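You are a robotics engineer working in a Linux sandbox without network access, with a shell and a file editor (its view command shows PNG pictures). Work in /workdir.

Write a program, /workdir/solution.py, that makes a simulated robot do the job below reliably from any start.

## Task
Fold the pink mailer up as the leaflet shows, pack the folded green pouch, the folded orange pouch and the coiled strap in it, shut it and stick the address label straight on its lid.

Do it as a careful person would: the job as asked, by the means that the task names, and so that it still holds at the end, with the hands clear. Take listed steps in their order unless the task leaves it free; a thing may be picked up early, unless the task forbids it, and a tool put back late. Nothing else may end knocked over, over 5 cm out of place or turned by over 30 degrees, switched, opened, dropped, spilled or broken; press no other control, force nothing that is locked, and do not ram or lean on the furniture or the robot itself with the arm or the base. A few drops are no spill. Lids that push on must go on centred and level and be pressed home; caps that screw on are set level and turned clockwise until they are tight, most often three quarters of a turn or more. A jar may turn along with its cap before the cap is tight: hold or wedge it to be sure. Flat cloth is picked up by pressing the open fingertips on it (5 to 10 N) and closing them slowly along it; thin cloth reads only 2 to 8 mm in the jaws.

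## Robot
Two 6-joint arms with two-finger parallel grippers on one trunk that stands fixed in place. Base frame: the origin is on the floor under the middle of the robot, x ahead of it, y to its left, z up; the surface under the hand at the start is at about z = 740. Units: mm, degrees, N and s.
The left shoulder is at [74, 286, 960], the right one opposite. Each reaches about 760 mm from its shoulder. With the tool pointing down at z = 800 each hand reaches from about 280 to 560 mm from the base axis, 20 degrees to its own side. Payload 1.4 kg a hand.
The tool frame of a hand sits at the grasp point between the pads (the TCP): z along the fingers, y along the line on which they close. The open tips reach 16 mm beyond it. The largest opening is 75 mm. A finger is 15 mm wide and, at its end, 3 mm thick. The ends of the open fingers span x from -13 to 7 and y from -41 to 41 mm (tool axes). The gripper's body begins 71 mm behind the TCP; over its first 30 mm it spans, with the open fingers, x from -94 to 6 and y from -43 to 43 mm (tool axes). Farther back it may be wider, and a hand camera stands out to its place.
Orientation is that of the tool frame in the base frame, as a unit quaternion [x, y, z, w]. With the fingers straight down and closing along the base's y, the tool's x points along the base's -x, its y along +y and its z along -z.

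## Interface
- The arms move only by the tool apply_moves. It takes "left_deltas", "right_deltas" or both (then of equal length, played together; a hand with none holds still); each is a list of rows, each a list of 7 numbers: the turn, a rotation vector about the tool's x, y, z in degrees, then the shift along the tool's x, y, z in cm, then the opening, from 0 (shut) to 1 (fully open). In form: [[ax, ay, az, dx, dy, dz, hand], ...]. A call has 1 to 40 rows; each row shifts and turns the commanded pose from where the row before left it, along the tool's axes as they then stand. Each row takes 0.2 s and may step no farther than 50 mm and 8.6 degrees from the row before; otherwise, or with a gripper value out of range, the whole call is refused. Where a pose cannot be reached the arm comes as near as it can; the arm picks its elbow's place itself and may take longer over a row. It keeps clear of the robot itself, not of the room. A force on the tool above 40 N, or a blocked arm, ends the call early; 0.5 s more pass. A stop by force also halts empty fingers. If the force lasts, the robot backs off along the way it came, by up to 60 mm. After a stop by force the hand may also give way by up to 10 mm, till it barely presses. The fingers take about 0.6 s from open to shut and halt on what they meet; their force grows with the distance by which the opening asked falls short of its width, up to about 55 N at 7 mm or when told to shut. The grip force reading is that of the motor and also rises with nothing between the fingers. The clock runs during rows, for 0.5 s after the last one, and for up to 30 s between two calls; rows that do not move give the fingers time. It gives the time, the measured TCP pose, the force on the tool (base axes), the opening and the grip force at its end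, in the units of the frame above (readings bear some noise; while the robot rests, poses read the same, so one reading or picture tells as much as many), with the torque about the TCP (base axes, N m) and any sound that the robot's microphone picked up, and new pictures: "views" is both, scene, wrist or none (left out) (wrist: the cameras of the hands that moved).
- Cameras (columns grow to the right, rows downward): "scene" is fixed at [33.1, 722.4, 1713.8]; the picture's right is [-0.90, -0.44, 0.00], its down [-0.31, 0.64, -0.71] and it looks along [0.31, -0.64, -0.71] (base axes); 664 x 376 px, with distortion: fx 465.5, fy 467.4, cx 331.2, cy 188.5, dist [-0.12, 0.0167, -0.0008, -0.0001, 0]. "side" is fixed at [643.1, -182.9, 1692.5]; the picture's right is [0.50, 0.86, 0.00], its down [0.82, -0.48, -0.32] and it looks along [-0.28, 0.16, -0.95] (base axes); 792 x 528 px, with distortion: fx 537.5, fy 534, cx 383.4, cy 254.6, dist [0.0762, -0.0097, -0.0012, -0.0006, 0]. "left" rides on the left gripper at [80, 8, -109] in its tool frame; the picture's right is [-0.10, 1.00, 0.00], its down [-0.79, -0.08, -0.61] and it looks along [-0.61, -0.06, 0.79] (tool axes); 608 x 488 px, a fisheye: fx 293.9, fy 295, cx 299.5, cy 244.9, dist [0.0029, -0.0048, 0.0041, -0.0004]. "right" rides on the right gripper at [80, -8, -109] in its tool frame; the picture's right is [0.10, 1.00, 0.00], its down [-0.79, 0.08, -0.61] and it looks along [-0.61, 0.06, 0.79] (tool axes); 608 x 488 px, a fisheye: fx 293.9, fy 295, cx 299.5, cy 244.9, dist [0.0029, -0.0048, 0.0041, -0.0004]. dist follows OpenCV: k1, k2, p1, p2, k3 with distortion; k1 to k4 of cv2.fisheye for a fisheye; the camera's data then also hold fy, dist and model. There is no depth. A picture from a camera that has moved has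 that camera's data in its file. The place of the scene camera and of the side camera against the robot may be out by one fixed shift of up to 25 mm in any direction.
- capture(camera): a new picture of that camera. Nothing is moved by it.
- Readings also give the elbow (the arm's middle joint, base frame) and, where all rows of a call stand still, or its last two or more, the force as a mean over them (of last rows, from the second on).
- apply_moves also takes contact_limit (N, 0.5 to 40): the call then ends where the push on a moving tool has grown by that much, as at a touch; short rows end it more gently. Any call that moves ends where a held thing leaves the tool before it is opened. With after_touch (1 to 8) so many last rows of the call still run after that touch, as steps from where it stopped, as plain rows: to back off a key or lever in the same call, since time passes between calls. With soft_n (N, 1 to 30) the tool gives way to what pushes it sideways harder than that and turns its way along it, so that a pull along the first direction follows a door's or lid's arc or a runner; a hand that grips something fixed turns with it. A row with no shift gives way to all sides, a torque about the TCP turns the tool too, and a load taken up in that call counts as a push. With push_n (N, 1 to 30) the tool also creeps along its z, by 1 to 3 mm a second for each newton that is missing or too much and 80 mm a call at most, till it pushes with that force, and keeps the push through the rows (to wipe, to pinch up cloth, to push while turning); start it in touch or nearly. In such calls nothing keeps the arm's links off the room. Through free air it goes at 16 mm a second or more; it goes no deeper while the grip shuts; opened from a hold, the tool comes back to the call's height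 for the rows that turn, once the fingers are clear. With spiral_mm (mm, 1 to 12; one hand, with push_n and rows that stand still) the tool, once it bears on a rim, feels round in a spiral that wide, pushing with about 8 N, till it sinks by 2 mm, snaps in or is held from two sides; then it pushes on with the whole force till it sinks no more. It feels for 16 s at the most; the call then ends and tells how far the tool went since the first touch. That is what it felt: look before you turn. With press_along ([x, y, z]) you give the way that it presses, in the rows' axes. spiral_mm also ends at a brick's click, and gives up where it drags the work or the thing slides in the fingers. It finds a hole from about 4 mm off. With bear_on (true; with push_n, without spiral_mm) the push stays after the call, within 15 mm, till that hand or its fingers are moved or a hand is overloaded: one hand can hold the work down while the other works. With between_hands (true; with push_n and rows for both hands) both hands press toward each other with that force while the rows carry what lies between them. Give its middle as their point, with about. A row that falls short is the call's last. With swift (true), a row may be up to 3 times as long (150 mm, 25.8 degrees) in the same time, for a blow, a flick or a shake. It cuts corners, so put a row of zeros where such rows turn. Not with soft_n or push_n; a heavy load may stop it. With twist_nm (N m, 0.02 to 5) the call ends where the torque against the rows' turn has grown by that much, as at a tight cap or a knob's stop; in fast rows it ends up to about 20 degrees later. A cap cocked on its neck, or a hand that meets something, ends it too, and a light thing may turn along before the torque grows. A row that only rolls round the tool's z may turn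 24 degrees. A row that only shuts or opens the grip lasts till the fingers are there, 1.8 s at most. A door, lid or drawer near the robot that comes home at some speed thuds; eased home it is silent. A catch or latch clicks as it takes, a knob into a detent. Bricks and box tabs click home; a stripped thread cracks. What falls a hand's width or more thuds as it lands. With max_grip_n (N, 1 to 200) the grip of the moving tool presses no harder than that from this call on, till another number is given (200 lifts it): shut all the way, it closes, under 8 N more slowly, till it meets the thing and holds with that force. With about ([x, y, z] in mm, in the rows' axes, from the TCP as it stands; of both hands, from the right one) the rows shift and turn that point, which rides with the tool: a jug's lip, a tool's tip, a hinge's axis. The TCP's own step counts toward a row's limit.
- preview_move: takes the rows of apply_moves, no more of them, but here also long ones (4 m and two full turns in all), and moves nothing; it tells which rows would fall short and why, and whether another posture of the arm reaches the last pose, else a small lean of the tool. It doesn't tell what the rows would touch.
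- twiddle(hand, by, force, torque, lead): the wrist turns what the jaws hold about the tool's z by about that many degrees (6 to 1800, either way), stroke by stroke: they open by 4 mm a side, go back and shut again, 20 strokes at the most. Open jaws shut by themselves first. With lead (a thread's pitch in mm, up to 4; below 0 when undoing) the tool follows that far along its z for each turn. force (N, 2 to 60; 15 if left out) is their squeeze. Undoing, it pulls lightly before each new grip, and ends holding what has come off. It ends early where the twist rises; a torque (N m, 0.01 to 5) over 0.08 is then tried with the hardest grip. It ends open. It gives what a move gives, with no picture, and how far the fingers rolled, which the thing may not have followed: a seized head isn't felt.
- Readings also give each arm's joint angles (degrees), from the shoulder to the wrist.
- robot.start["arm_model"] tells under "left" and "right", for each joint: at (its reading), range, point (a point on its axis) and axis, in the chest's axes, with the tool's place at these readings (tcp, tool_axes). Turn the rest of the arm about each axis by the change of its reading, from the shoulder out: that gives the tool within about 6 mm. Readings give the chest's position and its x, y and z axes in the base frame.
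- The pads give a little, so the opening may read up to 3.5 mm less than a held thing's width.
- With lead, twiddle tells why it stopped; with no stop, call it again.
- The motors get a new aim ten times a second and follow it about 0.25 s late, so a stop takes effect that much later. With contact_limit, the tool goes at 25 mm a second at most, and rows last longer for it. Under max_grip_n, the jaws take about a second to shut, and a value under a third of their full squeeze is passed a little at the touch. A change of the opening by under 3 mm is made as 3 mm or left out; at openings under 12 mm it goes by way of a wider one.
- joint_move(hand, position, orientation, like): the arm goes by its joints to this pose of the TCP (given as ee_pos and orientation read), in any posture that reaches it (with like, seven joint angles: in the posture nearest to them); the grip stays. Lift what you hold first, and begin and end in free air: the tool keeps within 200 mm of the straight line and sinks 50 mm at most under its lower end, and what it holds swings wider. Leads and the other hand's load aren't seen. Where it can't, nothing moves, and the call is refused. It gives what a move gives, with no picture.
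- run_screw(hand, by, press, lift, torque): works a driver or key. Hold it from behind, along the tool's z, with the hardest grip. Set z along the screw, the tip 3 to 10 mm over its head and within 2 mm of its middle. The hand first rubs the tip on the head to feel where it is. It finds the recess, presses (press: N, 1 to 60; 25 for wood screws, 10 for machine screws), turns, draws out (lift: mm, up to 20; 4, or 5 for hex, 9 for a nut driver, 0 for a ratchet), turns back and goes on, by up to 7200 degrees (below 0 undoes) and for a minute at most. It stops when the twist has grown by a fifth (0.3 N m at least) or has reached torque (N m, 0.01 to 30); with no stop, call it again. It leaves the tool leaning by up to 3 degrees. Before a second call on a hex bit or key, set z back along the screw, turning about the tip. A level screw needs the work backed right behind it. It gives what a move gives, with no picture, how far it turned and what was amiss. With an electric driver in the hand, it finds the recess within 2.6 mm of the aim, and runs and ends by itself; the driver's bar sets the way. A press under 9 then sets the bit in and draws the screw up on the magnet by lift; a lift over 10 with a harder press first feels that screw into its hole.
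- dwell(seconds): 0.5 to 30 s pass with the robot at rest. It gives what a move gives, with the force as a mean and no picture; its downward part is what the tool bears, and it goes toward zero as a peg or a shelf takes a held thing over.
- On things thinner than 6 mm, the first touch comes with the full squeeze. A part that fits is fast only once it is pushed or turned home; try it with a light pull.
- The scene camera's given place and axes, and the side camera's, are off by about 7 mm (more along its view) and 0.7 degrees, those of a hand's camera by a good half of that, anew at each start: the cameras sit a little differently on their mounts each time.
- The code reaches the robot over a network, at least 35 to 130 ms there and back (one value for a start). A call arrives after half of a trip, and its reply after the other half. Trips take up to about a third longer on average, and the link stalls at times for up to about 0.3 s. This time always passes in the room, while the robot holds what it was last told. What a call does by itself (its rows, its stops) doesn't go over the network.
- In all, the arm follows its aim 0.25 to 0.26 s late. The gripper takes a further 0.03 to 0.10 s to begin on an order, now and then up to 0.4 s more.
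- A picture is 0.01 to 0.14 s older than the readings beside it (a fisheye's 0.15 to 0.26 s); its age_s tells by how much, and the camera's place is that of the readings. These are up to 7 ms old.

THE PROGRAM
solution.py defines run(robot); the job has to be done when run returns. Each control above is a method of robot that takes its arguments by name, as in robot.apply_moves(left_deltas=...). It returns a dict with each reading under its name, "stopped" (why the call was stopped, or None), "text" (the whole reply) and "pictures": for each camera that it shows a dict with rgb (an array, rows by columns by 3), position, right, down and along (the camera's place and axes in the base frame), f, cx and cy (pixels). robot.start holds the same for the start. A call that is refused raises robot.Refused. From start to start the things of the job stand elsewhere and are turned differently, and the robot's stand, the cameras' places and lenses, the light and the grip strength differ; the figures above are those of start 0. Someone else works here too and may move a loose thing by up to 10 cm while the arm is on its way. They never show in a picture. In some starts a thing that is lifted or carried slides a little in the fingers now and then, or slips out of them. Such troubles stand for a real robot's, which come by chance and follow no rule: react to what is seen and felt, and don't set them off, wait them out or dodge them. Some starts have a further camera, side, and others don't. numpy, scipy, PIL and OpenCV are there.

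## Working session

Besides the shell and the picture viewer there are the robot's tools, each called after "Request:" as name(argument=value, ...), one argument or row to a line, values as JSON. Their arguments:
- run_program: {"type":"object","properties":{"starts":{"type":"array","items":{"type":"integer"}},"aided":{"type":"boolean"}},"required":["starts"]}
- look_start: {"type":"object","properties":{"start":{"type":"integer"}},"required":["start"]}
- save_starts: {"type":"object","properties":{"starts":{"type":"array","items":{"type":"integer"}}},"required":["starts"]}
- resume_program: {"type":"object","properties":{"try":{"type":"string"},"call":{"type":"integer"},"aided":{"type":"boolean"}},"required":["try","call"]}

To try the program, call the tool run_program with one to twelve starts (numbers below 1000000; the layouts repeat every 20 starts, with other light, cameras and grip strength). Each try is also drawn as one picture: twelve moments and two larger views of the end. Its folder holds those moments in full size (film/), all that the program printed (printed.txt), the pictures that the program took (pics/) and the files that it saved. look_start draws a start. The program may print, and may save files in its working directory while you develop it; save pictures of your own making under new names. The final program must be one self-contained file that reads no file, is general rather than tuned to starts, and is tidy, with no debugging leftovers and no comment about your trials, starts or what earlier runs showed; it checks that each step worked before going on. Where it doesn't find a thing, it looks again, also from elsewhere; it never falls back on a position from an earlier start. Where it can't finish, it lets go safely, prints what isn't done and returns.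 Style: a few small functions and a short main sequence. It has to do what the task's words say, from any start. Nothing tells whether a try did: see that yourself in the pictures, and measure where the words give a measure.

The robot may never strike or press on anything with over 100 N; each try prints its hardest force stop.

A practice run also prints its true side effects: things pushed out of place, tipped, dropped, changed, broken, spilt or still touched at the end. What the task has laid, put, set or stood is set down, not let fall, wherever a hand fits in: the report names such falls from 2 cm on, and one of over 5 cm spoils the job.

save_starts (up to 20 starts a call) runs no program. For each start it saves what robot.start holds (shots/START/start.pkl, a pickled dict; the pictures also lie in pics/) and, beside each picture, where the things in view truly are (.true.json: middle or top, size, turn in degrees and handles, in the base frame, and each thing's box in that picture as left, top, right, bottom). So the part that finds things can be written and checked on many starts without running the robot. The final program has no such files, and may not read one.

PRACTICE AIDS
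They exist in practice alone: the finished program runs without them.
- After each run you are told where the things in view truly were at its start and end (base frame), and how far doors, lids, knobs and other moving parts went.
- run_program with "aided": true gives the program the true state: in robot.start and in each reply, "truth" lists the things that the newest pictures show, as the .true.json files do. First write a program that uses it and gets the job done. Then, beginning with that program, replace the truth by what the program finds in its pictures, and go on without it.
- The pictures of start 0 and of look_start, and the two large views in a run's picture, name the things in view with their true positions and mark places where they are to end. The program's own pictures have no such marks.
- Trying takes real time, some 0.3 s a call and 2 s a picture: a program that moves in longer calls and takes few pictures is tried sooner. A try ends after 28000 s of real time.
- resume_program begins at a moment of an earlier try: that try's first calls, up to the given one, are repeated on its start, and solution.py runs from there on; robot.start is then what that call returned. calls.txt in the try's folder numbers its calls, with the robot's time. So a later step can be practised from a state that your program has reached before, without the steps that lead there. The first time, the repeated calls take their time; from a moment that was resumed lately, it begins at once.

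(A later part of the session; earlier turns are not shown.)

```bash
cd /workdir && cat src/e_fold.py
```

```text
# ---------------------------------------------------------------- holding the card

def hold(job, s, u, v, force=20, inward=8, forward=28, camera=NEAR):
    """Press the card down on the table with the shut fingertips."""
    def at(z, push=0):
        return job.way(s, (u, v, CARD + z), lean(inward, forward), camera, force=(0, 0, -push))
    job.travel(s, at(88))
    job.go(s, at(12))
    job.go(s, at(0), at(0, force), speed=30)


def release(job, s, height=88):
    job.go(s, unloaded(job.arms[s].goal), raised(job.arms[s].goal, height))


def grab(job, s):
    """Hold the tray down by its front wall."""
    def at(z, gap, push=0):
        return job.way(s, (56, -56.6, z), lean(40), OUT, gap, force=(0, 0, -push))
    job.travel(s, at(95, 30))
    job.go(s, at(42, 30))
    job.go(s, *[at(42, 0)] * 4, max_grip_n=200)
    if not 0.8 < job.gap(s) < 8:
        raise Trouble("the front wall is not between the fingers")
    job.go(s, at(42, 0, 12))


def ungrab(job, s):
    way = unloaded(job.arms[s].goal)
    job.go(s, way, way._replace(gap=36), withdrawn(way, 50)._replace(gap=36))


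def drag(job, box):
    """Slide the mailer by its front wall."""
    grab(job, LEFT)
    way = unloaded(job.arms[LEFT].goal)
    job.go(LEFT, way, way._replace(pose=box @ inv(job.box) @ way.pose), speed=50, spin=15)
    job.box = box
    ungrab(job, LEFT)
    job.rest(LEFT)
    job.look(RIGHT)


def straighten(job):
    """Turn the mailer back square to the robot, so that both arms keep their reach."""
    until(job, "straighten the mailer", lambda: abs(yaw_of(job.box) + 90) < 5.5, drag, job.stations[1])


def curl(job, s, point, toward, camera, tilt, force=23, span=71, forward=0):
    """Lift a flap's edge: one finger presses beside its crease, the other grips the edge and tilts up."""
    def at(z, angle, gap, push=0, draw=0):
        along = rot(toward, forward) @ (toward * polar(angle)[1] - Z * polar(angle)[0])
        return job.way(s, (*point, z), along, camera, gap, -push * Z - draw * toward, -toward,
                       share=np.interp(angle, (-3.5, 2.5), (0.25, 1)))

    job.travel(s, at(70, -3.5, 75), max_grip_n=200)
    for start, end in ((-3.5, -0.5), (-4.5, -1.5), (-3.5, 0.5)):
        job.go(s, at(14, start, 75), max_grip_n=200)
        job.go(s, at(CARD, start, 75), at(CARD, start, 75, force), speed=30)
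        job.go(s, *[at(CARD, a, span - 2, force, 2)._replace(gap=span - 14) for a in np.linspace(start, end, 14)], max_grip_n=6)
        gap = job.gap(s)
        if gap > span - 11.5:
            job.go(s, *[at(CARD, a, gap, force)._replace(gap=span - 19) for a in (2.5, tilt)], spin=18, max_grip_n=8)
            if job.gap(s) > span - 16:
                return
        job.go(s, raised(job.arms[s].goal, 0), raised(job.arms[s].goal, 14))
    raise Trouble("the fingers slid over the card's edge")


def uncurl(job, s):
    way = job.arms[s].goal._replace(gap=75)
    job.go(s, way._replace(load=way.load * 0.8), unloaded(way), raised(way, 60), max_grip_n=200)


def curl_side(job, s, tilt=33, forward=0):
    """Bend the end of a side up a little, so that a finger can get under it later."""
    near = np.clip(300 - job.box[0, 3], 0, 25)
    curl(job, s, (151, near - forward / 1.5), X, NEAR, tilt, forward=forward - near / 3)
    job.wait(1.4, s)
    uncurl(job, s)
    job.done.add(("curl", s))
    job.angles["inner", s] = 10
    job.look(s)


# ---------------------------------------------------------------- front and back walls

def wall_point(end, angle, radius, off=0):
    """(v, z) of a point this far from a wall's crease, and off its outer face."""
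    v, z = WALL_FOOT + radius * polar(angle) + off * polar(angle - 90)
    return end * v, z


def wall_force(end, angle, force):
    return 0, end * force * polar(angle + 90)[0], force * polar(angle + 90)[1]


def felt_angle(job, s, end):
    """A wall's angle, from the fingertip that presses on it."""
    _, v, z = job.tip(s)
    return np.degrees(np.arctan2(z - WALL_FOOT[1], end * v - WALL_FOOT[0])) % 360 - 2 * end


def press_over(job, s, end, at):
    """Press a wall far past upright, harder and harder, so that it springs back to upright."""
    name, angle = WALL[end], 138
    goal = 146 + 4 * sum((name, k) in job.done for k in range(3))
    for force in range(12, 30, 2):
        job.push(s, [at(angle + 2, force)] * 8, 20, 0)
        if job.lag(s) > 26:
            raise Trouble(f"the finger slid off the {name} wall")
        angle = min(felt_angle(job, s, end), 156)
        if angle >= goal:
            break
    job.push(s, [at(angle, 9)], 40, 0)
    job.wait(2, s)
    job.done.add((name, (goal - 146) // 4))
    job.angles.update({name: 88, **{(name + " ear", side): -25 for side in job.arms}})


def walls_unsure(end):
    return {WALL[end]: (0, 98), **{(WALL[end] + " ear", s): (-50, 10) for s in (RIGHT, LEFT)}}


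def back_way(job, angle, u, radius, leaning, bearing, force=0, off=0, steep=0):
    return job.way(RIGHT, (u, *wall_point(BACK, angle, radius, off)), slant(leaning, bearing),
                   force=wall_force(BACK, angle + steep, force))


def under_lid(job, angle):
    """The finger under the tuck, lifting the back wall and the lid as one."""
    return back_way(job, angle, np.interp(angle, (5, 25), (55, 48)), 198 - max(0, angle - 60) / 3, 62, 30 - angle / 3.2,
                    min(angle / 15, 1.2), min(angle / 10, 5))


def beside_lid(job, angle):
    return [back_way(job, angle, u, radius, leaning, 30 - angle / 3.2, off=5) for u, radius, leaning in ((205, 150, 45), (150, 200, 62))]


def lift_back(job):
    """The left hand tips the back wall up by its ear; the right one gets under the tuck and lifts."""
    job.travel(RIGHT, back_way(job, 35, 190, 150, 45, 30))
    job.go(RIGHT, back_way(job, 8, 125, 195, 60, 30))
    curl(job, LEFT, (110, 48), Y, OUT, 5, span=66)
    job.go(RIGHT, back_way(job, 2, 100, 198, 62, 30), back_way(job, 3, 56, 198, 62, 30), speed=60)
    uncurl(job, LEFT)
    hold(job, LEFT, 50, max(-35, max(245, job.table.edge + 35) - job.box[0, 3]), inward=25, forward=0, camera=OUT)
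    job.go(RIGHT, *[under_lid(job, a) for a in range(5, 81, 5)], speed=100)
    job.wait(1)
    job.go(RIGHT, *[unloaded(under_lid(job, a)) for a in range(75, 24, -10)], *beside_lid(job, 28)[::-1], speed=120)
    release(job, LEFT)
    job.rest(LEFT)
    job.look(RIGHT, {"back": (0, 80)})


def bend_back(job):
    """Fold the back wall far over, with the left hand on the side that lies flat."""
    start, room = max(job.angles["back"] - 10, 10), job.box[0, 3] - 235
    near = np.clip(310 - place(job.box, (-152, -15, 0))[0], 0, 85)
    hold(job, LEFT, 152, near / 3 - 15, inward=30, forward=-near / 4)
    job.travel(RIGHT, beside_lid(job, start + 15)[0])
    job.go(RIGHT, beside_lid(job, start)[1], unloaded(under_lid(job, start)))
    job.go(RIGHT, *[under_lid(job, a) for a in np.arange(start + 5, 96, 5)], speed=100)

    def over(angle, radius, leaning, off, steep=0):
        radius = max(48, min(radius, room / -polar(angle)[0]))
        return back_way(job, angle, 10, radius, leaning, 0, 250 / radius, off, steep)

    job.push(RIGHT, [over(105, 175, 55, 5), over(120, 150, 48, 5), over(135, 130, 42, 5)], 100, 0.6)
    job.push(RIGHT, [over(134, 100, 38, 4, 25), over(134, 70, 34, 3, 30), over(134, 45, 30, 3, 30)], 60, 0.6)
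    press_over(job, RIGHT, BACK, lambda angle, force: back_way(job, angle, 10, 48, 30, 0, force, 2, 12))
    job.go(RIGHT, *[back_way(job, *step) for step in (
        (140, 10, 48, 30, 0, 5, 3), (125, 30, 50, 42, 0, 2, 7), (105, 50, 50, 52, 0, 1, 8), (80, 70, 50, 52, 0, 0, 10),
        (70, 120, 50, 52, 0, 0, 22), (70, 190, 80, 45, 10, 0, 22))], speed=80)
    release(job, LEFT)
    job.rest(LEFT)
    job.look(RIGHT, walls_unsure(BACK))


def shove(job, station):
    """Push the mailer forward by its back wall with both hands."""
    def both(*steps):
        forward = np.interp(job.box[0, 3], (260, 320), (20, 34))
        return {s: [job.way(s, (78, v, z), lean(24, forward), OUT, frame=box) for v, z, box in steps] for s in job.arms}
    job.move(both((15, 90, job.box), (30, 16, job.box)))
    job.move(both(*[(56, 16, blend(job.box, station, t)) for t in np.linspace(0, 1, 4)]), 50)
    job.box = station
    job.move(both((25, 20, station), (10, 90, station)))
    job.rest(LEFT)
    job.look(RIGHT, {"back": (50, 110)})


def front_way(job, s, angle, force=0, radius=48, off=2.5, steep=0, u=78, inward=34):
    """A finger on the front wall; it pushes a little toward the middle, so that the mailer does not turn."""
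    point = (u, *wall_point(FRONT, angle, radius, off))
    forward = min(np.interp(angle, (45, 90, 140), (33, 36, 26)), (place(job.box, point * np.array([s, 1, 1]))[0] - 205) / 2.4)
    push = wall_force(FRONT, angle + steep, force) - force * np.interp(angle, (105, 130), (0.3, 0)) * X
    return job.way(s, point, lean(np.interp(angle, (45, 90), (18, inward)), forward), OUT, force=push)


def under_front(job, angle, force=0, out=0, radius=None):
    """The left finger under the front wall's edge, with its tip on the wall once that is steep enough."""
    radius = radius or np.interp(angle, (20, 60), (53, 50))
    return front_way(job, LEFT, angle, force, radius + out, np.interp(angle, (20, 70), (12, 2.5)) + out / 3,
                     np.interp(angle, (20, 55, 70, 100), (37, 2, -5, 12)), np.interp(angle, (90, 120), (70, 78)), 32)


def lift_front(job):
    """The right hand tips the mailer back by its lid, so that the left one can get under the front wall and lift it."""
    def on_lid(tipped, radius=215):
        return job.way(RIGHT, (12, *wall_point(BACK, job.angles["back"] - tipped, radius, -3)), lean(25, 40), OUT)

    def prop(out, z, press=0):
        way = under_front(job, 20, out=out, radius=46)
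        return raised(way, z + 1)._replace(load=wrench(way.pose, -press * Z))

    job.travel(LEFT, prop(30, 90))
    job.go(LEFT, prop(30, 12))
    job.travel(RIGHT, on_lid(-16))
    job.go(RIGHT, on_lid(-5))
    job.go(RIGHT, on_lid(8, 206), on_lid(19, 196), speed=45)
    job.go(LEFT, prop(28, 4), prop(0, 4), prop(0, 0, 5), speed=40)
    job.go(RIGHT, on_lid(-5, 205), on_lid(-24, 190), speed=60)
    hold(job, RIGHT, 20, -2, 21, 26, 10, OUT)
    job.push(LEFT, [under_front(job, a, force) for a, force in ((20, 4.8), (32, 4.6), (44, 4.4), (56, 4.4))], 30, 0.7)
    job.push(LEFT, [under_front(job, a, 4.8) for a in (70, 82, 92)], 30, 0.7)
    job.push(LEFT, [under_front(job, 80, 2), under_front(job, 62), under_front(job, 45, out=16),
                    raised(under_front(job, 45, out=20), 65)], 60, 0.5)
    release(job, RIGHT)
    job.rest(RIGHT)
    job.look(LEFT, {"front": (0, 80)})


def bend_front(job):
    """Fold the front wall far over, with the right hand on the base."""
    def at(*arguments, **options):
        return front_way(job, LEFT, *arguments, **options)
    start = min(job.angles["front"], 70)
    hold(job, RIGHT, 18, 28, 21, 31, 19, OUT)
    job.travel(LEFT, at(75, 0, 105, 14))
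    job.go(LEFT, at(start + 5, 0, 85, 18), at(start, 0, 54, 16))
    job.push(LEFT, [under_front(job, a, min((a - start - 4) / 11, 5), radius=53) for a in np.linspace(start + 10, 135, 9)], share=0.7)
    press_over(job, LEFT, FRONT, lambda angle, force: at(angle, force, off=1.5, steep=15))
    job.go(LEFT, at(140, 5), at(120, 2), at(100), at(80), at(70), at(70, 0, 100, 10), speed=60)
    release(job, RIGHT)
    job.rest(RIGHT)
    job.look(LEFT, walls_unsure(FRONT))


def fold_walls(job):
    """Fold the back wall and the front wall up."""
    for s in job.arms:
        until(job, "curl a side", lambda: ("curl", s) in job.done, curl_side, s, tries=4)
    until(job, "lift the back wall", lambda: job.angles["back"] > 18, lift_back, tries=4)
    until(job, "fold the back wall", lambda: job.angles["back"] > 76, bend_back)
    until(job, "move the mailer up", lambda: job.box[0, 3] > job.stations[1][0, 3] - 16, shove, job.stations[1])
    until(job, "lift the front wall", lambda: job.angles["front"] > 33, lift_front, tries=4)
    until(job, "fold the front wall", lambda: job.angles["front"] > 78, bend_front)


# ---------------------------------------------------------------- ears and sides

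def fold_ear(job, s, end):
    name = (WALL[end] + " ear", s)
    wall = polar(min(job.angles[WALL[end]], 90) - 2)
    up, inward = np.r_[0, end * wall[0], wall[1]], np.r_[0, -end * wall[1], wall[0]]

    def at(angle, off=5, force=0, height=18, radius=None):
        c, n = polar(angle)
        radial, onward = c * X + n * inward, c * inward - n * X
        radius = radius or np.interp(angle, (-40, 10), (52, 38))
        point = np.array([92.4, end * WALL_FOOT[0], WALL_FOOT[1]]) + height * up + radius * radial - off * onward
        if end == BACK:
            return job.way(s, point, slant(48, np.interp(angle, (-30, 0, 70, 150), (10, 15, 45, 80))), force=force * onward)
        return job.way(s, point - np.interp(angle, (110, 150), (5, 0)) * onward,
                       slant(np.interp(angle, (-25, 15), (38, 46)), np.interp(angle, (30, 55, 90), (30, 18, -2))), OUT, force=force * onward)

    start = np.clip(job.angles[name] - 4, -48, -15)
    high, low = (90, 70) if end == BACK else (50, 50)
    job.travel(s, at(start, 14, height=95, radius=high))
    job.go(s, at(start, 16, height=30, radius=low), at(start, 16))
    for angles in (np.linspace(start, 65, 10), np.linspace(75, 150, 9)):
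        job.go(s, *[at(a, 5, min(1.6, (a - start) / 15)) for a in angles], speed=70)
        if job.lag(s) > 22:
            raise Trouble(f"the {name[0]} is stuck")
    job.wait(2, s)
    job.go(s, *[at(a) for a in (130, 105, 85, 65)], at(55, 15, height=80, radius=65), speed=90)
    job.angles[name] = 86
    job.done.add(name)


def ears_in(job, s):
    return all((wall + " ear", s) in job.done and job.angles[wall + " ear", s] > 45 for wall in WALL.values())


def fold_ears(job, s):
    job.look(s, {(wall + " ear", s): (-50, 90) for wall in WALL.values()})
    hold(job, -s, 38, -16, inward=6, forward=20)
    for end in (BACK, FRONT):
        if job.angles[WALL[end] + " ear", s] < 45 or (WALL[end] + " ear", s) not in job.done:
            fold_ear(job, s, end)
    release(job, -s)
    job.rest(-s)
    job.look(s, {(wall + " ear", s): (-50, 90) for wall in WALL.values()})


def true_up_walls(job, s):
    """Push the back and the front wall to upright again; their creases keep them there."""
    def back(angle, off=8, u=120, radius=125, force=0):
        return job.way(s, (u, *wall_point(BACK, angle, radius, off)), slant(58, 0), force=wall_force(BACK, angle, force))

    def front(angle, force, radius, off):
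        return front_way(job, s, angle, force, radius, off, u=70, inward=20)

    if job.angles["back"] < 88:
        start = job.angles["back"] - 5
        job.travel(s, back(100, 0, 195, 145))
        job.go(s, back(start, 12, 180), back(start, 12))
        if job.lag(s) > 15:
            raise Trouble("the finger did not get behind the lid")
        job.go(s, back(start + 6), back(94, force=0.5), speed=60)
        job.go(s, back(84), back(82, 12, 180), back(100, 0, 195, 145))
    job.travel(s, front(62, 0, 135, 10))
    job.go(s, front(62, 0, 45, 10))
    job.go(s, front(92, 1, 45, 2), speed=40)
    job.go(s, front(78, 0, 45, 10), front(78, 0, 135, 10))
    job.angles.update(back=89, front=88)


def side_names(s):
    return [(name, s) for name in ("outer", "top", "inner")]


def side_point(outer, inner, radius, off):
    """(u, z) of a point on a side's inner wall, this far from its crease and off its lower face."""
    return (95.7, 1.4) + 61.1 * polar(outer) + 6.8 * polar((outer + inner) / 2) + radius * polar(inner) + off * polar(inner - 90)


def prop_side(job, s):
    """Lift a side by its curled end with the pad of one finger, so that it stays half way up."""
    def at(outer, inner, grip=0, force=0, out=0, up=0):
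        u, z = side_point(outer, inner, 59, 1.4)
        push = force * polar(inner + 90) - grip * polar(inner)
        return job.way(s, (u + out, -5, z + up), lean(20, 30), NEAR, 45, (push[0], 0, push[1]), X,
                       np.interp(inner, (8, 25, 70), (6, 9, 17)))
    hold(job, -s, 16, -3, inward=13, forward=29)
    job.travel(s, at(0, 8, out=9, up=90))
    job.go(s, at(0, 8, out=9, up=15))
    job.go(s, at(0, 8, out=9), at(0, 8), at(0, 8, 3.5), speed=25)
    job.go(s, *[at(a, b, np.interp(a, (6, 28), (3.5, 0)), min(1.2, a / 5))
                for a, b in ((2, 12), (6, 20), (12, 30), (20, 42), (30, 54), (42, 67))], speed=25)
    job.go(s, *[at(a, a + 26, 0, 1.6) for a in (55, 68, 82)], speed=50)
    job.go(s, at(60, 78), at(42, 58), at(42, 58, out=8, up=45), speed=80)
    release(job, -s)
    job.rest(-s)
    job.look(s, dict(zip(side_names(s), ((0, 70), (0, 30), (0, 45)))))
    if job.angles["outer", s] < 10 and job.angles["top", s] + job.angles["inner", s] < 12:
        curl_side(job, s, 25, 30)


def straddle(job, s, point, inward, forward, gap, force, pad):
    """Open fingers astride a side, with one fingertip at (u, z) and pushing with (u, z) newtons."""
    R = rot(Y, inward)
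    return job.way(s, np.insert(point, 1, 28), R @ rot(X, forward) @ -Z, R @ NEAR, gap, np.insert(force, 1, 0), pad)


def rolling(job, s, angle, radius, inward, forward, force=2.5, steep=0):
    """One finger turns the inner wall in while the other backs the outer wall."""
    point = (95.7, 62.5) + 6.8 * polar(min(angle - 20, 175)) + radius * polar(angle) + 1.4 * polar(angle - 90)
    gap = min(75, (np.interp(angle, (140, 180), (104, 98.5)) - point[0]) / polar(inward)[0])
    return straddle(job, s, point, inward, forward, gap, force * polar(angle + 90 + steep), -X)


def raise_side(job, s):
    """Push a propped side on till its outer wall stands, then bend its top over by a push close to the crease."""
    def at(outer, inner, force=0, off=3):
        u, z = side_point(outer, inner, 40, off)
        return job.way(s, (u, 28, z), slant(56, 15 + outer / 3.5), force=force * np.insert(polar(inner + 90), 1, 0))
    outer, _, inner = np.cumsum([job.angles[name] for name in side_names(s)])
    job.travel(s, raised(at(outer, inner, off=55), 85))
    job.go(s, at(outer, inner, off=30), at(outer, inner, off=12))
    job.go(s, *[at(a, b, force) for a, b, force in np.linspace((outer, inner, 1), (90, 112, 2), 6)], speed=60)
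    job.push(s, [rolling(job, s, 112, 24, 52, 34, 2, 35), rolling(job, s, 112, 9, 50, 34, 3, 35)], 25, 1, 25)
    job.catch_up(s)
    for steps in (((135, 9, 48, 35, 7, 12),), ((160, 9, 45, 37, 8, 5),), ((190, 9, 42, 39, 9),),
                  ((190, 20, 38, 41, 4), (190, 38, 33, 43))):
        job.push(s, [rolling(job, s, *step) for step in steps], 25, 1, 25)


def raise_again(job, s):
    """Stand up a side that has been rolled over and has sprung back, with the inner finger above it."""
    def at(outer, force=0, off=1.5):
        return straddle(job, s, (95.7, 1.4) + 46 * polar(outer) + off * polar(outer - 90), 55, 32, 62, force * polar(outer + 90), X)
    job.travel(s, raised(at(45, off=35), 90))
    job.go(s, at(45, off=35), at(42, off=8))
    job.push(s, [at(a, force) for a, force in ((50, 0), (65, 1), (80, 2), (90, 2.5))], 40, 1, 25)
    job.push(s, [rolling(job, s, 185, 38, 33, 43)], 40, 1, 25)


def seat_side(job, s):
    """Pinch the rolled side, which brings its tabs over their slots, and press them home with the palm."""
    def at(z, gap, push=0):
        way = job.way(s, (97.5 - max(gap, 9) / 2, 30, z), lean(0, 47), gap=gap)
        return way._replace(load=wrench(way.pose, -push * Z, np.array([6, 0, -71])))

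    clicks, holder = job.clicks, job.arms[-s].goal
    job.push(s, [rolling(job, s, *step) for step in ((205, 41, 24, 45), (220, 45, 12, 47), (236, 48, 3, 47))] + [at(18, 36, 1)], 30, 0, 20)
    job.done.add(("rolled", s))
    job.go(-s, holder._replace(load=wrench(holder.pose, -8 * Z)))
    if job.tip(s)[2] < 34:
        job.go(s, *[at(18, gap) for gap in (32, 28, 24, 20, 16, 0, 0, 0)], speed=20)
    if 5 < job.gap(s) < 11.5:
        job.go(s, at(16, 0, 3), at(13, 0, 14), speed=15)
        for push in (15, 20, 25, 28):
            job.go(s, *[at(13, 0, push)] * 4, max_grip_n=9)
            if job.clicks > clicks + 1:
                break
        job.go(s, *[at(13, 14, min(push - 5, 16))] * 2, at(18, 30), max_grip_n=9)
    job.go(s, raised(at(18, job.arms[s].gap), 75), max_grip_n=200)
    return job.clicks > clicks


def roll_side(job, s):
    """Fold a side up, roll it over the ears and click its tabs into their slots."""
    chain, again = side_names(s), ("rolled", s) in job.done
    until(job, "lift a side", lambda: again or job.angles["outer", s] > 28, prop_side, s, tries=4)
    hold(job, -s, 44, -16, inward=7, forward=20)
    if again:
        raise_again(job, s)
    else:
        true_up_walls(job, s)
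        raise_side(job, s)
    job.angles.update(zip(chain, (50, 48, 64)))
    if seat_side(job, s):
        locked = chain + [(wall + " ear", s) for wall in WALL.values()]
        job.angles.update(dict.fromkeys(locked, 90), back=88, front=88)
        job.fixed.update(locked)
    release(job, -s)
    job.rest(-s)
    job.look(s, {} if chain[0] in job.fixed else {chain[0]: (40, 90)})


def fold_sides(job):
    """Turn the four ears in, then fold both sides up and roll them over."""
    for s in (RIGHT, LEFT):
        straighten(job)
        until(job, "fold the ears in", lambda: ears_in(job, s), fold_ears, s)
    for s in (LEFT, RIGHT):
        straighten(job)
        until(job, "roll a side over", lambda: ("inner", s) in job.fixed, roll_side, s, tries=4)
    job.fixed.update(WALL.values())
    job.angles.update(back=90, front=90)
    job.done.add("tray")
```

Request:
run_program(
  starts=[0,5,7,8,11,12,17,1,2,3],
  aided=true,
)

```text
start 0: the program ran to its end; ended at 986 s after 613 calls; force stops 0; side effects: none; picture: runs/086_start0/film.png
truly, at the start (base frame, mm): pink mailer middle [322.0, 18.0, 741.0], turned -101.0 degrees; folded green pouch middle [537.0, -334.0, 749.0], turned -61.0 degrees; pink mailer inside top [326.0, 17.0, 743.0], turned -101.0 degrees; folded orange pouch middle [294.0, -346.0, 749.0], turned -180.0 degrees; coiled strap middle [521.0, -231.0, 749.0], turned 83.0 degrees; address label middle [503.0, 215.0, 815.0], turned -86.0 degrees; pink mailer front wall middle [237.0, 35.0, 741.0], turned to 0.0 degrees (shut 90.0, open 0.0); pink mailer right inner wall middle [284.0, -172.0, 741.0], turned to 0.0 degrees (shut 90.0, open 0.0); pink mailer right wall top middle [291.0, -139.0, 741.0], turned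 to 0.0 degrees (shut 90.0, open 0.0); pink mailer left front ear middle [260.0, 150.0, 741.0], turned to -0.0 degrees (shut 90.0, open 0.0); pink mailer left outer wall middle [346.0, 142.0, 741.0], turned to -0.0 degrees (shut 90.0, open 0.0); pink mailer right outer wall middle [297.0, -106.0, 741.0], turned to -0.0 degrees (shut 90.0, open 0.0); pink mailer right back ear middle [383.0, -114.0, 741.0], turned to 0.0 degrees (shut 90.0, open 0.0); pink mailer right front ear middle [215.0, -81.0, 741.0], turned to -0.0 degrees (shut 90.0, open 0.0); pink mailer back wall middle [407.0, 1.0, 741.0], turned to -0.0 degrees (shut 90.0, open 0.0); pink mailer left wall top middle [353.0, 175.0, 741.0], turned to 0.0 degrees (shut 90.0, open 0.0)
truly, at the end (base frame, mm): pink mailer middle [314.0, -234.0, 741.0], turned -93.0 degrees; folded orange pouch middle [343.0, -210.0, 770.0], turned -91.0 degrees; coiled strap middle [337.0, -298.0, 752.0], turned -109.0 degrees; address label middle [503.0, 215.0, 815.0], turned -86.0 degrees; pink mailer right lid wing middle [307.0, -319.0, 815.0], turned to 88.2 degrees (shut 90.0, open 0.0); pink mailer left lid wing middle [314.0, -150.0, 815.0], turned to 90.6 degrees (shut 90.0, open 0.0); pink mailer right wall top middle [310.0, -327.0, 802.0], turned to 93.7 degrees (shut 90.0, open 0.0); pink mailer left wall top middle [318.0, -142.0, 803.0], turned to 83.6 degrees (shut 90.0, open 0.0); pink mailer right outer wall middle [310.0, -330.0, 772.0], turned to 89.6 degrees (shut 90.0, open 0.0); pink mailer left outer wall middle [318.0, -138.0, 772.0], turned to 89.6 degrees (shut 90.0, open 0.0); pink mailer right front ear middle [279.0, -325.0, 770.0], turned to 89.5 degrees (shut 90.0, open 0.0); pink mailer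 right inner wall middle [310.0, -323.0, 772.0], turned to 85.6 degrees (shut 90.0, open 0.0); pink mailer left inner wall middle [318.0, -146.0, 773.0], turned to 95.7 degrees (shut 90.0, open 0.0); pink mailer tuck flap middle [256.0, -232.0, 848.0], turned to 68.8 degrees (shut 90.0, open 0.0); pink mailer lid middle [324.0, -235.0, 833.0], turned to 55.1 degrees (shut 90.0, open 0.0); pink mailer front wall middle [258.0, -232.0, 772.0], turned to 91.0 degrees (shut 90.0, open 0.0)
truly, parts that move: pink mailer front wall turns from 90 (shut) to 0 (open) degrees: 0 at the start, 0 to 151.2 on the way, 91 at the end; pink mailer right inner wall turns from 90 (shut) to 0 (open) degrees: 0 at the start, 0 to 109.6 on the way, 85.6 at the end; pink mailer right wall top turns from 90 (shut) to 0 (open) degrees: 0 at the start, 0 to 99 on the way, 93.7 at the end; pink mailer left front ear turns from 90 (shut) to 0 (open) degrees: -0 at the start, -45.7 to 154.5 on the way, 89.5 at the end; pink mailer left outer wall turns from 90 (shut) to 0 (open) degrees: -0 at the start, -0.1 to 90.4 on the way, 89.6 at the end; pink mailer right outer wall turns from 90 (shut) to 0 (open) degrees: -0 at the start, -0.1 to 90.4 on the way, 89.6 at the end; pink mailer right back ear turns from 90 (shut) to 0 (open) degrees: 0 at the start, -39.9 to 146.6 on the way, 89.5 at the end; pink mailer right front ear turns from 90 (shut) to 0 (open) degrees: -0 at the start, -45.7 to 157.4 on the way, 89.5 at the end
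Stopped: could not shut the lid. Not done: close mailer, label mailer.

start 5: the program ran to its end; ended at 227 s after 179 calls; force stops 0; side effects: none; picture: runs/086_start5/film.png
truly, at the start (base frame, mm): pink mailer middle [429.0, -98.0, 741.0], turned 22.0 degrees; folded green pouch middle [445.0, -383.0, 749.0], turned -138.0 degrees; pink mailer inside top [428.0, -94.0, 743.0], turned 22.0 degrees; folded orange pouch middle [319.0, -340.0, 749.0], turned 15.0 degrees; coiled strap middle [621.0, -200.0, 749.0], turned 158.0 degrees; address label middle [398.0, 289.0, 815.0], turned -101.0 degrees; pink mailer left lid wing middle [266.0, 23.0, 741.0], turned to 0.0 degrees (shut 90.0, open 0.0); pink mailer left front ear middle [352.0, -221.0, 741.0], turned to -0.0 degrees (shut 90.0, open 0.0); pink mailer lid middle [365.0, 62.0, 741.0], turned to -0.0 degrees (shut 90.0, open 0.0); pink mailer left back ear middle [289.0, -62.0, 741.0], turned to 0.0 degrees (shut 90.0, open 0.0); pink mailer tuck flap middle [335.0, 138.0, 741.0], turned to -0.0 degrees (shut 90.0, open 0.0); pink mailer front wall middle [462.0, -178.0, 741.0], turned to 0.0 degrees (shut 90.0, open 0.0); pink mailer left outer wall middle [312.0, -145.0, 741.0], turned to -0.0 degrees (shut 90.0, open 0.0); pink mailer back wall middle [397.0, -17.0, 741.0], turned to -0.0 degrees (shut 90.0, open 0.0); pink mailer left wall top middle [281.0, -157.0, 741.0], turned to 0.0 degrees (shut 90.0, open 0.0); pink mailer left inner wall middle [250.0, -170.0, 741.0], turned to 0.0 degrees (shut 90.0, open 0.0)
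truly, at the end (base frame, mm): pink mailer middle [339.0, -106.0, 742.0], turned -81.0 degrees; folded green pouch middle [430.0, -449.0, 749.0], turned -173.0 degrees; pink mailer inside top [343.0, -106.0, 743.0], turned -81.0 degrees; folded orange pouch middle [368.0, -547.0, 749.0], turned -9.0 degrees; coiled strap middle [534.0, -452.0, 749.0], turned -173.0 degrees; address label middle [398.0, 289.0, 815.0], turned -101.0 degrees; pink mailer left inner wall middle [308.0, 85.0, 742.0], turned to 0.0 degrees (shut 90.0, open 0.0); pink mailer left wall top middle [313.0, 52.0, 742.0], turned to 0.0 degrees (shut 90.0, open 0.0); pink mailer right inner wall middle [369.0, -297.0, 742.0], turned to 0.0 degrees (shut 90.0, open 0.0); pink mailer right wall top middle [364.0, -265.0, 742.0], turned to 0.0 degrees (shut 90.0, open 0.0); pink mailer left outer wall middle [319.0, 19.0, 742.0], turned to -0.0 degrees (shut 90.0, open 0.0); pink mailer right outer wall middle [359.0, -231.0, 742.0], turned to -0.0 degrees (shut 90.0, open 0.0); pink mailer right front ear middle [273.0, -236.0, 742.0], turned to 0.0 degrees (shut 90.0, open 0.0); pink mailer left back ear middle [405.0, 23.0, 742.0], turned to 0.1 degrees (shut 90.0, open 0.0); pink mailer left front ear middle [235.0, -4.0, 742.0], turned to 0.0 degrees (shut 90.0, open 0.0); pink mailer right back ear middle [442.0, -209.0, 742.0], turned to 0.0 degrees (shut 90.0, open 0.0)
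truly, parts that move: pink mailer left lid wing turns from 90 (shut) to 0 (open) degrees: 0 at the start, 0 to 0.2 on the way, 0 at the end; pink mailer left front ear turns from 90 (shut) to 0 (open) degrees: -0 at the start, -0 to -0 on the way, 0 at the end; pink mailer lid turns from 90 (shut) to 0 (open) degrees: -0 at the start, -0 to -0 on the way, 0 at the end; pink mailer left back ear turns from 90 (shut) to 0 (open) degrees: 0 at the start, 0 to 0.1 on the way, 0.1 at the end; pink mailer tuck flap turns from 90 (shut) to 0 (open) degrees: -0 at the start, -0 to 0.1 on the way, 0.1 at the end; pink mailer front wall turns from 90 (shut) to 0 (open) degrees: 0 at the start, 0 to 0 on the way, -0 at the end; pink mailer left outer wall turns from 90 (shut) to 0 (open) degrees: -0 at the start, -0 to -0 on the way, -0 at the end; pink mailer back wall turns from 90 (shut) to 0 (open) degrees: -0 at the start, -0 to -0 on the way, -0 at the end
Stopped: could not slide the blank. Not done: make room, fold walls, fold sides, pack, close mailer, label mailer.

start 7: the program ran to its end; ended at 607 s after 373 calls; force stops 1, the hardest at 40 N; side effects: none; picture: runs/086_start7/film.png
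truly, at the start (base frame, mm): pink mailer middle [373.0, 73.0, 741.0], turned -71.0 degrees; folded green pouch middle [603.0, -192.0, 749.0], turned 157.0 degrees; pink mailer inside top [377.0, 74.0, 743.0], turned -71.0 degrees; folded orange pouch middle [429.0, -267.0, 749.0], turned 166.0 degrees; coiled strap middle [681.0, -70.0, 749.0], turned 79.0 degrees; address label middle [565.0, 396.0, 815.0], turned -108.0 degrees; pink mailer left front ear middle [254.0, 157.0, 741.0], turned to -0.0 degrees (shut 90.0, open 0.0); pink mailer left outer wall middle [333.0, 193.0, 741.0], turned to -0.0 degrees (shut 90.0, open 0.0); pink mailer front wall middle [291.0, 45.0, 741.0], turned to 0.0 degrees (shut 90.0, open 0.0); pink mailer left wall top middle [322.0, 225.0, 741.0], turned to 0.0 degrees (shut 90.0, open 0.0); pink mailer left back ear middle [417.0, 211.0, 741.0], turned to 0.0 degrees (shut 90.0, open 0.0); pink mailer back wall middle [456.0, 101.0, 741.0], turned to -0.0 degrees (shut 90.0, open 0.0); pink mailer left inner wall middle [311.0, 256.0, 741.0], turned to 0.0 degrees (shut 90.0, open 0.0); pink mailer right front ear middle [329.0, -66.0, 741.0], turned to -0.0 degrees (shut 90.0, open 0.0); pink mailer right outer wall middle [414.0, -47.0, 741.0], turned to -0.0 degrees (shut 90.0, open 0.0); pink mailer left lid wing middle [503.0, 229.0, 741.0], turned to 0.0 degrees (shut 90.0, open 0.0)
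truly, at the end (base frame, mm): pink mailer middle [417.0, 6.0, 741.0], turned -98.0 degrees; folded green pouch middle [514.0, -373.0, 749.0], turned -159.0 degrees; pink mailer inside top [421.0, 6.0, 743.0], turned -98.0 degrees; folded orange pouch middle [409.0, -339.0, 749.0], turned -155.0 degrees; coiled strap middle [475.0, -465.0, 749.0], turned 72.0 degrees; address label middle [565.0, 396.0, 815.0], turned -108.0 degrees; pink mailer left inner wall middle [439.0, 168.0, 811.0], turned to 14.7 degrees (shut 90.0, open 0.0); pink mailer left wall top middle [436.0, 149.0, 784.0], turned to 1.3 degrees (shut 90.0, open 0.0); pink mailer right inner wall middle [391.0, -185.0, 749.0], turned to 14.2 degrees (shut 90.0, open 0.0); pink mailer right front ear middle [369.0, -82.0, 773.0], turned to 87.1 degrees (shut 90.0, open 0.0); pink mailer left front ear middle [394.0, 103.0, 773.0], turned to 87.7 degrees (shut 90.0, open 0.0); pink mailer right wall top middle [395.0, -153.0, 742.0], turned to 0.0 degrees (shut 90.0, open 0.0); pink mailer left outer wall middle [433.0, 124.0, 762.0], turned to 40.9 degrees (shut 90.0, open 0.0); pink mailer right outer wall middle [400.0, -119.0, 742.0], turned to 0.0 degrees (shut 90.0, open 0.0); pink mailer right lid wing middle [494.0, -112.0, 852.0], turned to 0.0 degrees (shut 90.0, open 0.0); pink mailer right back ear middle [445.0, -93.0, 777.0], turned to 84.6 degrees (shut 90.0, open 0.0)
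truly, parts that move: pink mailer left front ear turns from 90 (shut) to 0 (open) degrees: -0 at the start, -60.5 to 156.9 on the way, 87.7 at the end; pink mailer left outer wall turns from 90 (shut) to 0 (open) degrees: -0 at the start, -0.1 to 88.6 on the way, 40.9 at the end; pink mailer front wall turns from 90 (shut) to 0 (open) degrees: 0 at the start, 0 to 155.5 on the way, 83.3 at the end; pink mailer left wall top turns from 90 (shut) to 0 (open) degrees: 0 at the start, 0 to 11.8 on the way, 1.3 at the end; pink mailer left back ear turns from 90 (shut) to 0 (open) degrees: 0 at the start, -36.9 to 152.1 on the way, 84.9 at the end; pink mailer back wall turns from 90 (shut) to 0 (open) degrees: -0 at the start, -0 to 150.4 on the way, 72.2 at the end; pink mailer left inner wall turns from 90 (shut) to 0 (open) degrees: 0 at the start, 0 to 33.4 on the way, 14.7 at the end; pink mailer right front ear turns from 90 (shut) to 0 (open) degrees: -0 at the start, -60.5 to 155.9 on the way, 87.1 at the end
roll a side over: the finger did not get behind the lid
Stopped: stopped in row 2 (left hand): the force on the tool passed its limit at 40 N (the readings are from after the stop); the commanded pose is now the measured one. Not done: fold sides, pack, close mailer, label mailer.

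start 8: the program ran to its end; ended at 730 s after 439 calls; force stops 0; side effects: none; picture: runs/086_start8/film.png
truly, at the start (base frame, mm): pink mailer middle [270.0, 82.0, 741.0], turned -106.0 degrees; folded green pouch middle [364.0, -282.0, 749.0], turned 103.0 degrees; pink mailer inside top [274.0, 81.0, 743.0], turned -106.0 degrees; folded orange pouch middle [226.0, -296.0, 749.0], turned 157.0 degrees; coiled strap middle [231.0, -198.0, 749.0], turned -46.0 degrees; address label middle [428.0, 273.0, 815.0], turned -83.0 degrees; pink mailer back wall middle [354.0, 59.0, 741.0], turned to -0.0 degrees (shut 90.0, open 0.0); pink mailer left back ear middle [385.0, 172.0, 741.0], turned to 0.0 degrees (shut 90.0, open 0.0); pink mailer left outer wall middle [305.0, 204.0, 741.0], turned to -0.0 degrees (shut 90.0, open 0.0); pink mailer front wall middle [187.0, 106.0, 741.0], turned to 0.0 degrees (shut 90.0, open 0.0); pink mailer lid middle [436.0, 36.0, 741.0], turned to -0.0 degrees (shut 90.0, open 0.0); pink mailer left wall top middle [314.0, 237.0, 741.0], turned to 0.0 degrees (shut 90.0, open 0.0); pink mailer right back ear middle [321.0, -54.0, 741.0], turned to 0.0 degrees (shut 90.0, open 0.0); pink mailer left lid wing middle [466.0, 138.0, 741.0], turned to 0.0 degrees (shut 90.0, open 0.0); pink mailer left front ear middle [220.0, 219.0, 741.0], turned to -0.0 degrees (shut 90.0, open 0.0); pink mailer right outer wall middle [236.0, -39.0, 741.0], turned to -0.0 degrees (shut 90.0, open 0.0)
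truly, at the end (base frame, mm): pink mailer middle [277.0, -206.0, 741.0], turned -25.0 degrees; folded green pouch middle [479.0, -381.0, 749.0], turned -161.0 degrees; pink mailer inside top [279.0, -203.0, 743.0], turned -25.0 degrees; folded orange pouch middle [365.0, -388.0, 749.0], turned -167.0 degrees; coiled strap middle [428.0, -477.0, 749.0], turned -44.0 degrees; address label middle [428.0, 273.0, 815.0], turned -83.0 degrees; pink mailer right lid wing middle [399.0, -198.0, 858.0], turned to 0.0 degrees (shut 90.0, open 0.0); pink mailer lid middle [303.0, -152.0, 857.0], turned to -0.4 degrees (shut 90.0, open 0.0); pink mailer tuck flap middle [304.0, -150.0, 939.0], turned to 0.1 degrees (shut 90.0, open 0.0); pink mailer right inner wall middle [407.0, -268.0, 824.0], turned to 2.6 degrees (shut 90.0, open 0.0); pink mailer right wall top middle [400.0, -264.0, 792.0], turned to 23.4 degrees (shut 90.0, open 0.0); pink mailer right back ear middle [376.0, -218.0, 771.0], turned to 85.4 degrees (shut 90.0, open 0.0); pink mailer right front ear middle [348.0, -275.0, 771.0], turned to 87.4 degrees (shut 90.0, open 0.0); pink mailer right outer wall middle [381.0, -256.0, 765.0], turned to 50.4 degrees (shut 90.0, open 0.0); pink mailer back wall middle [302.0, -155.0, 772.0], turned to 88.5 degrees (shut 90.0, open 0.0); pink mailer front wall middle [253.0, -258.0, 772.0], turned to 89.5 degrees (shut 90.0, open 0.0)
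truly, parts that move: pink mailer back wall turns from 90 (shut) to 0 (open) degrees: -0 at the start, -0 to 150.4 on the way, 88.5 at the end; pink mailer left back ear turns from 90 (shut) to 0 (open) degrees: 0 at the start, -36.6 to 151.8 on the way, 89.5 at the end; pink mailer left outer wall turns from 90 (shut) to 0 (open) degrees: -0 at the start, -0.1 to 90.4 on the way, 89.5 at the end; pink mailer front wall turns from 90 (shut) to 0 (open) degrees: 0 at the start, 0 to 147.9 on the way, 89.5 at the end; pink mailer lid turns from 90 (shut) to 0 (open) degrees: -0 at the start, -0.7 to 10.6 on the way, -0.4 at the end; pink mailer left wall top turns from 90 (shut) to 0 (open) degrees: 0 at the start, -0.2 to 98.5 on the way, 85.8 at the end; pink mailer right back ear turns from 90 (shut) to 0 (open) degrees: 0 at the start, -36.6 to 148.6 on the way, 85.4 at the end; pink mailer left lid wing turns from 90 (shut) to 0 (open) degrees: 0 at the start, 0 to 7.2 on the way, 0.9 at the end
roll a side over: the mailer is not seen clearly
Stopped: the mailer is not seen clearly. Not done: fold sides, pack, close mailer, label mailer.

start 11: the program ran to its end; ended at 1094 s after 664 calls; force stops 0; side effects: none; picture: runs/086_start11/film.png
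truly, at the start (base frame, mm): pink mailer middle [441.0, 37.0, 741.0], turned -71.0 degrees; folded green pouch middle [677.0, -193.0, 749.0], turned -27.0 degrees; pink mailer inside top [445.0, 39.0, 743.0], turned -71.0 degrees; folded orange pouch middle [480.0, -387.0, 749.0], turned -152.0 degrees; coiled strap middle [487.0, -268.0, 749.0], turned -118.0 degrees; address label middle [625.0, 338.0, 815.0], turned -78.0 degrees; pink mailer left inner wall middle [377.0, 220.0, 741.0], turned to 0.0 degrees (shut 90.0, open 0.0); pink mailer left wall top middle [388.0, 189.0, 741.0], turned to 0.0 degrees (shut 90.0, open 0.0); pink mailer left outer wall middle [399.0, 157.0, 741.0], turned to -0.0 degrees (shut 90.0, open 0.0); pink mailer left front ear middle [321.0, 119.0, 741.0], turned to -0.0 degrees (shut 90.0, open 0.0); pink mailer left back ear middle [483.0, 177.0, 741.0], turned to 0.0 degrees (shut 90.0, open 0.0)
truly, at the end (base frame, mm): pink mailer middle [408.0, -24.0, 741.0], turned -89.0 degrees; folded green pouch middle [416.0, -3.0, 752.0], turned 89.0 degrees; folded orange pouch middle [419.0, -2.0, 770.0], turned -94.0 degrees; address label middle [413.0, -45.0, 802.0], turned -91.0 degrees; pink mailer left wall top middle [407.0, 69.0, 803.0], turned to 82.6 degrees (shut 90.0, open 0.0); pink mailer right wall top middle [409.0, -116.0, 803.0], turned to 86.1 degrees (shut 90.0, open 0.0); pink mailer left outer wall middle [407.0, 72.0, 772.0], turned to 89.6 degrees (shut 90.0, open 0.0); pink mailer left lid wing middle [408.0, 59.0, 778.0], turned to 94.4 degrees (shut 90.0, open 0.0); pink mailer left front ear middle [375.0, 69.0, 771.0], turned to 89.5 degrees (shut 90.0, open 0.0); pink mailer left inner wall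 middle [407.0, 65.0, 773.0], turned to 96.6 degrees (shut 90.0, open 0.0); pink mailer right outer wall middle [409.0, -120.0, 772.0], turned to 89.6 degrees (shut 90.0, open 0.0); pink mailer right lid wing middle [409.0, -108.0, 778.0], turned to 89.0 degrees (shut 90.0, open 0.0); pink mailer right inner wall middle [409.0, -113.0, 773.0], turned to 93.2 degrees (shut 90.0, open 0.0); pink mailer left back ear middle [438.0, 69.0, 770.0], turned to 89.5 degrees (shut 90.0, open 0.0); pink mailer right back ear middle [439.0, -116.0, 770.0], turned to 89.5 degrees (shut 90.0, open 0.0); pink mailer lid middle [408.0, -24.0, 800.0], turned to 91.2 degrees (shut 90.0, open 0.0)
truly, parts that move: pink mailer left inner wall turns from 90 (shut) to 0 (open) degrees: 0 at the start, 0 to 110.8 on the way, 96.6 at the end; pink mailer left wall top turns from 90 (shut) to 0 (open) degrees: 0 at the start, 0 to 97.9 on the way, 82.6 at the end; pink mailer left outer wall turns from 90 (shut) to 0 (open) degrees: -0 at the start, -0.1 to 90.4 on the way, 89.6 at the end; pink mailer left front ear turns from 90 (shut) to 0 (open) degrees: -0 at the start, -54.1 to 153.4 on the way, 89.5 at the end; pink mailer left back ear turns from 90 (shut) to 0 (open) degrees: 0 at the start, -33.2 to 151.4 on the way, 89.5 at the end; pink mailer right front ear turns from 90 (shut) to 0 (open) degrees: -0 at the start, -54.1 to 156.6 on the way, 89.5 at the end; pink mailer right inner wall turns from 90 (shut) to 0 (open) degrees: 0 at the start, 0 to 107.5 on the way, 93.2 at the end; pink mailer right wall top turns from 90 (shut) to 0 (open) degrees: 0 at the start, 0 to 98.5 on the way, 86.1 at the end
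fold the ears in: the front ear is stuck
fold the ears in: the front ear is stuck
The mailer is folded, packed, shut and labelled.

start 12: the program ran to its end; ended at 916 s after 548 calls; force stops 0; side effects: none; picture: runs/086_start12/film.png
truly, at the start (base frame, mm): pink mailer middle [342.0, 41.0, 741.0], turned -82.0 degrees; folded green pouch middle [376.0, -414.0, 749.0], turned 169.0 degrees; pink mailer inside top [346.0, 41.0, 743.0], turned -82.0 degrees; folded orange pouch middle [498.0, -323.0, 749.0], turned 3.0 degrees; coiled strap middle [363.0, -241.0, 749.0], turned -155.0 degrees; address label middle [516.0, 321.0, 815.0], turned -85.0 degrees; pink mailer front wall middle [256.0, 29.0, 741.0], turned to -0.0 degrees (shut 90.0, open 0.0); pink mailer left front ear middle [242.0, 146.0, 741.0], turned to -0.0 degrees (shut 90.0, open 0.0); pink mailer left outer wall middle [326.0, 166.0, 741.0], turned to -0.0 degrees (shut 90.0, open 0.0); pink mailer right front ear middle [273.0, -87.0, 741.0], turned to -0.0 degrees (shut 90.0, open 0.0); pink mailer left wall top middle [321.0, 200.0, 741.0], turned to 0.0 degrees (shut 90.0, open 0.0); pink mailer back wall middle [429.0, 52.0, 741.0], turned to -0.0 degrees (shut 90.0, open 0.0); pink mailer right outer wall middle [359.0, -85.0, 741.0], turned to -0.0 degrees (shut 90.0, open 0.0); pink mailer left back ear middle [412.0, 169.0, 741.0], turned to 0.0 degrees (shut 90.0, open 0.0); pink mailer left inner wall middle [317.0, 233.0, 741.0], turned to 0.0 degrees (shut 90.0, open 0.0); pink mailer right wall top middle [364.0, -118.0, 741.0], turned to 0.0 degrees (shut 90.0, open 0.0)
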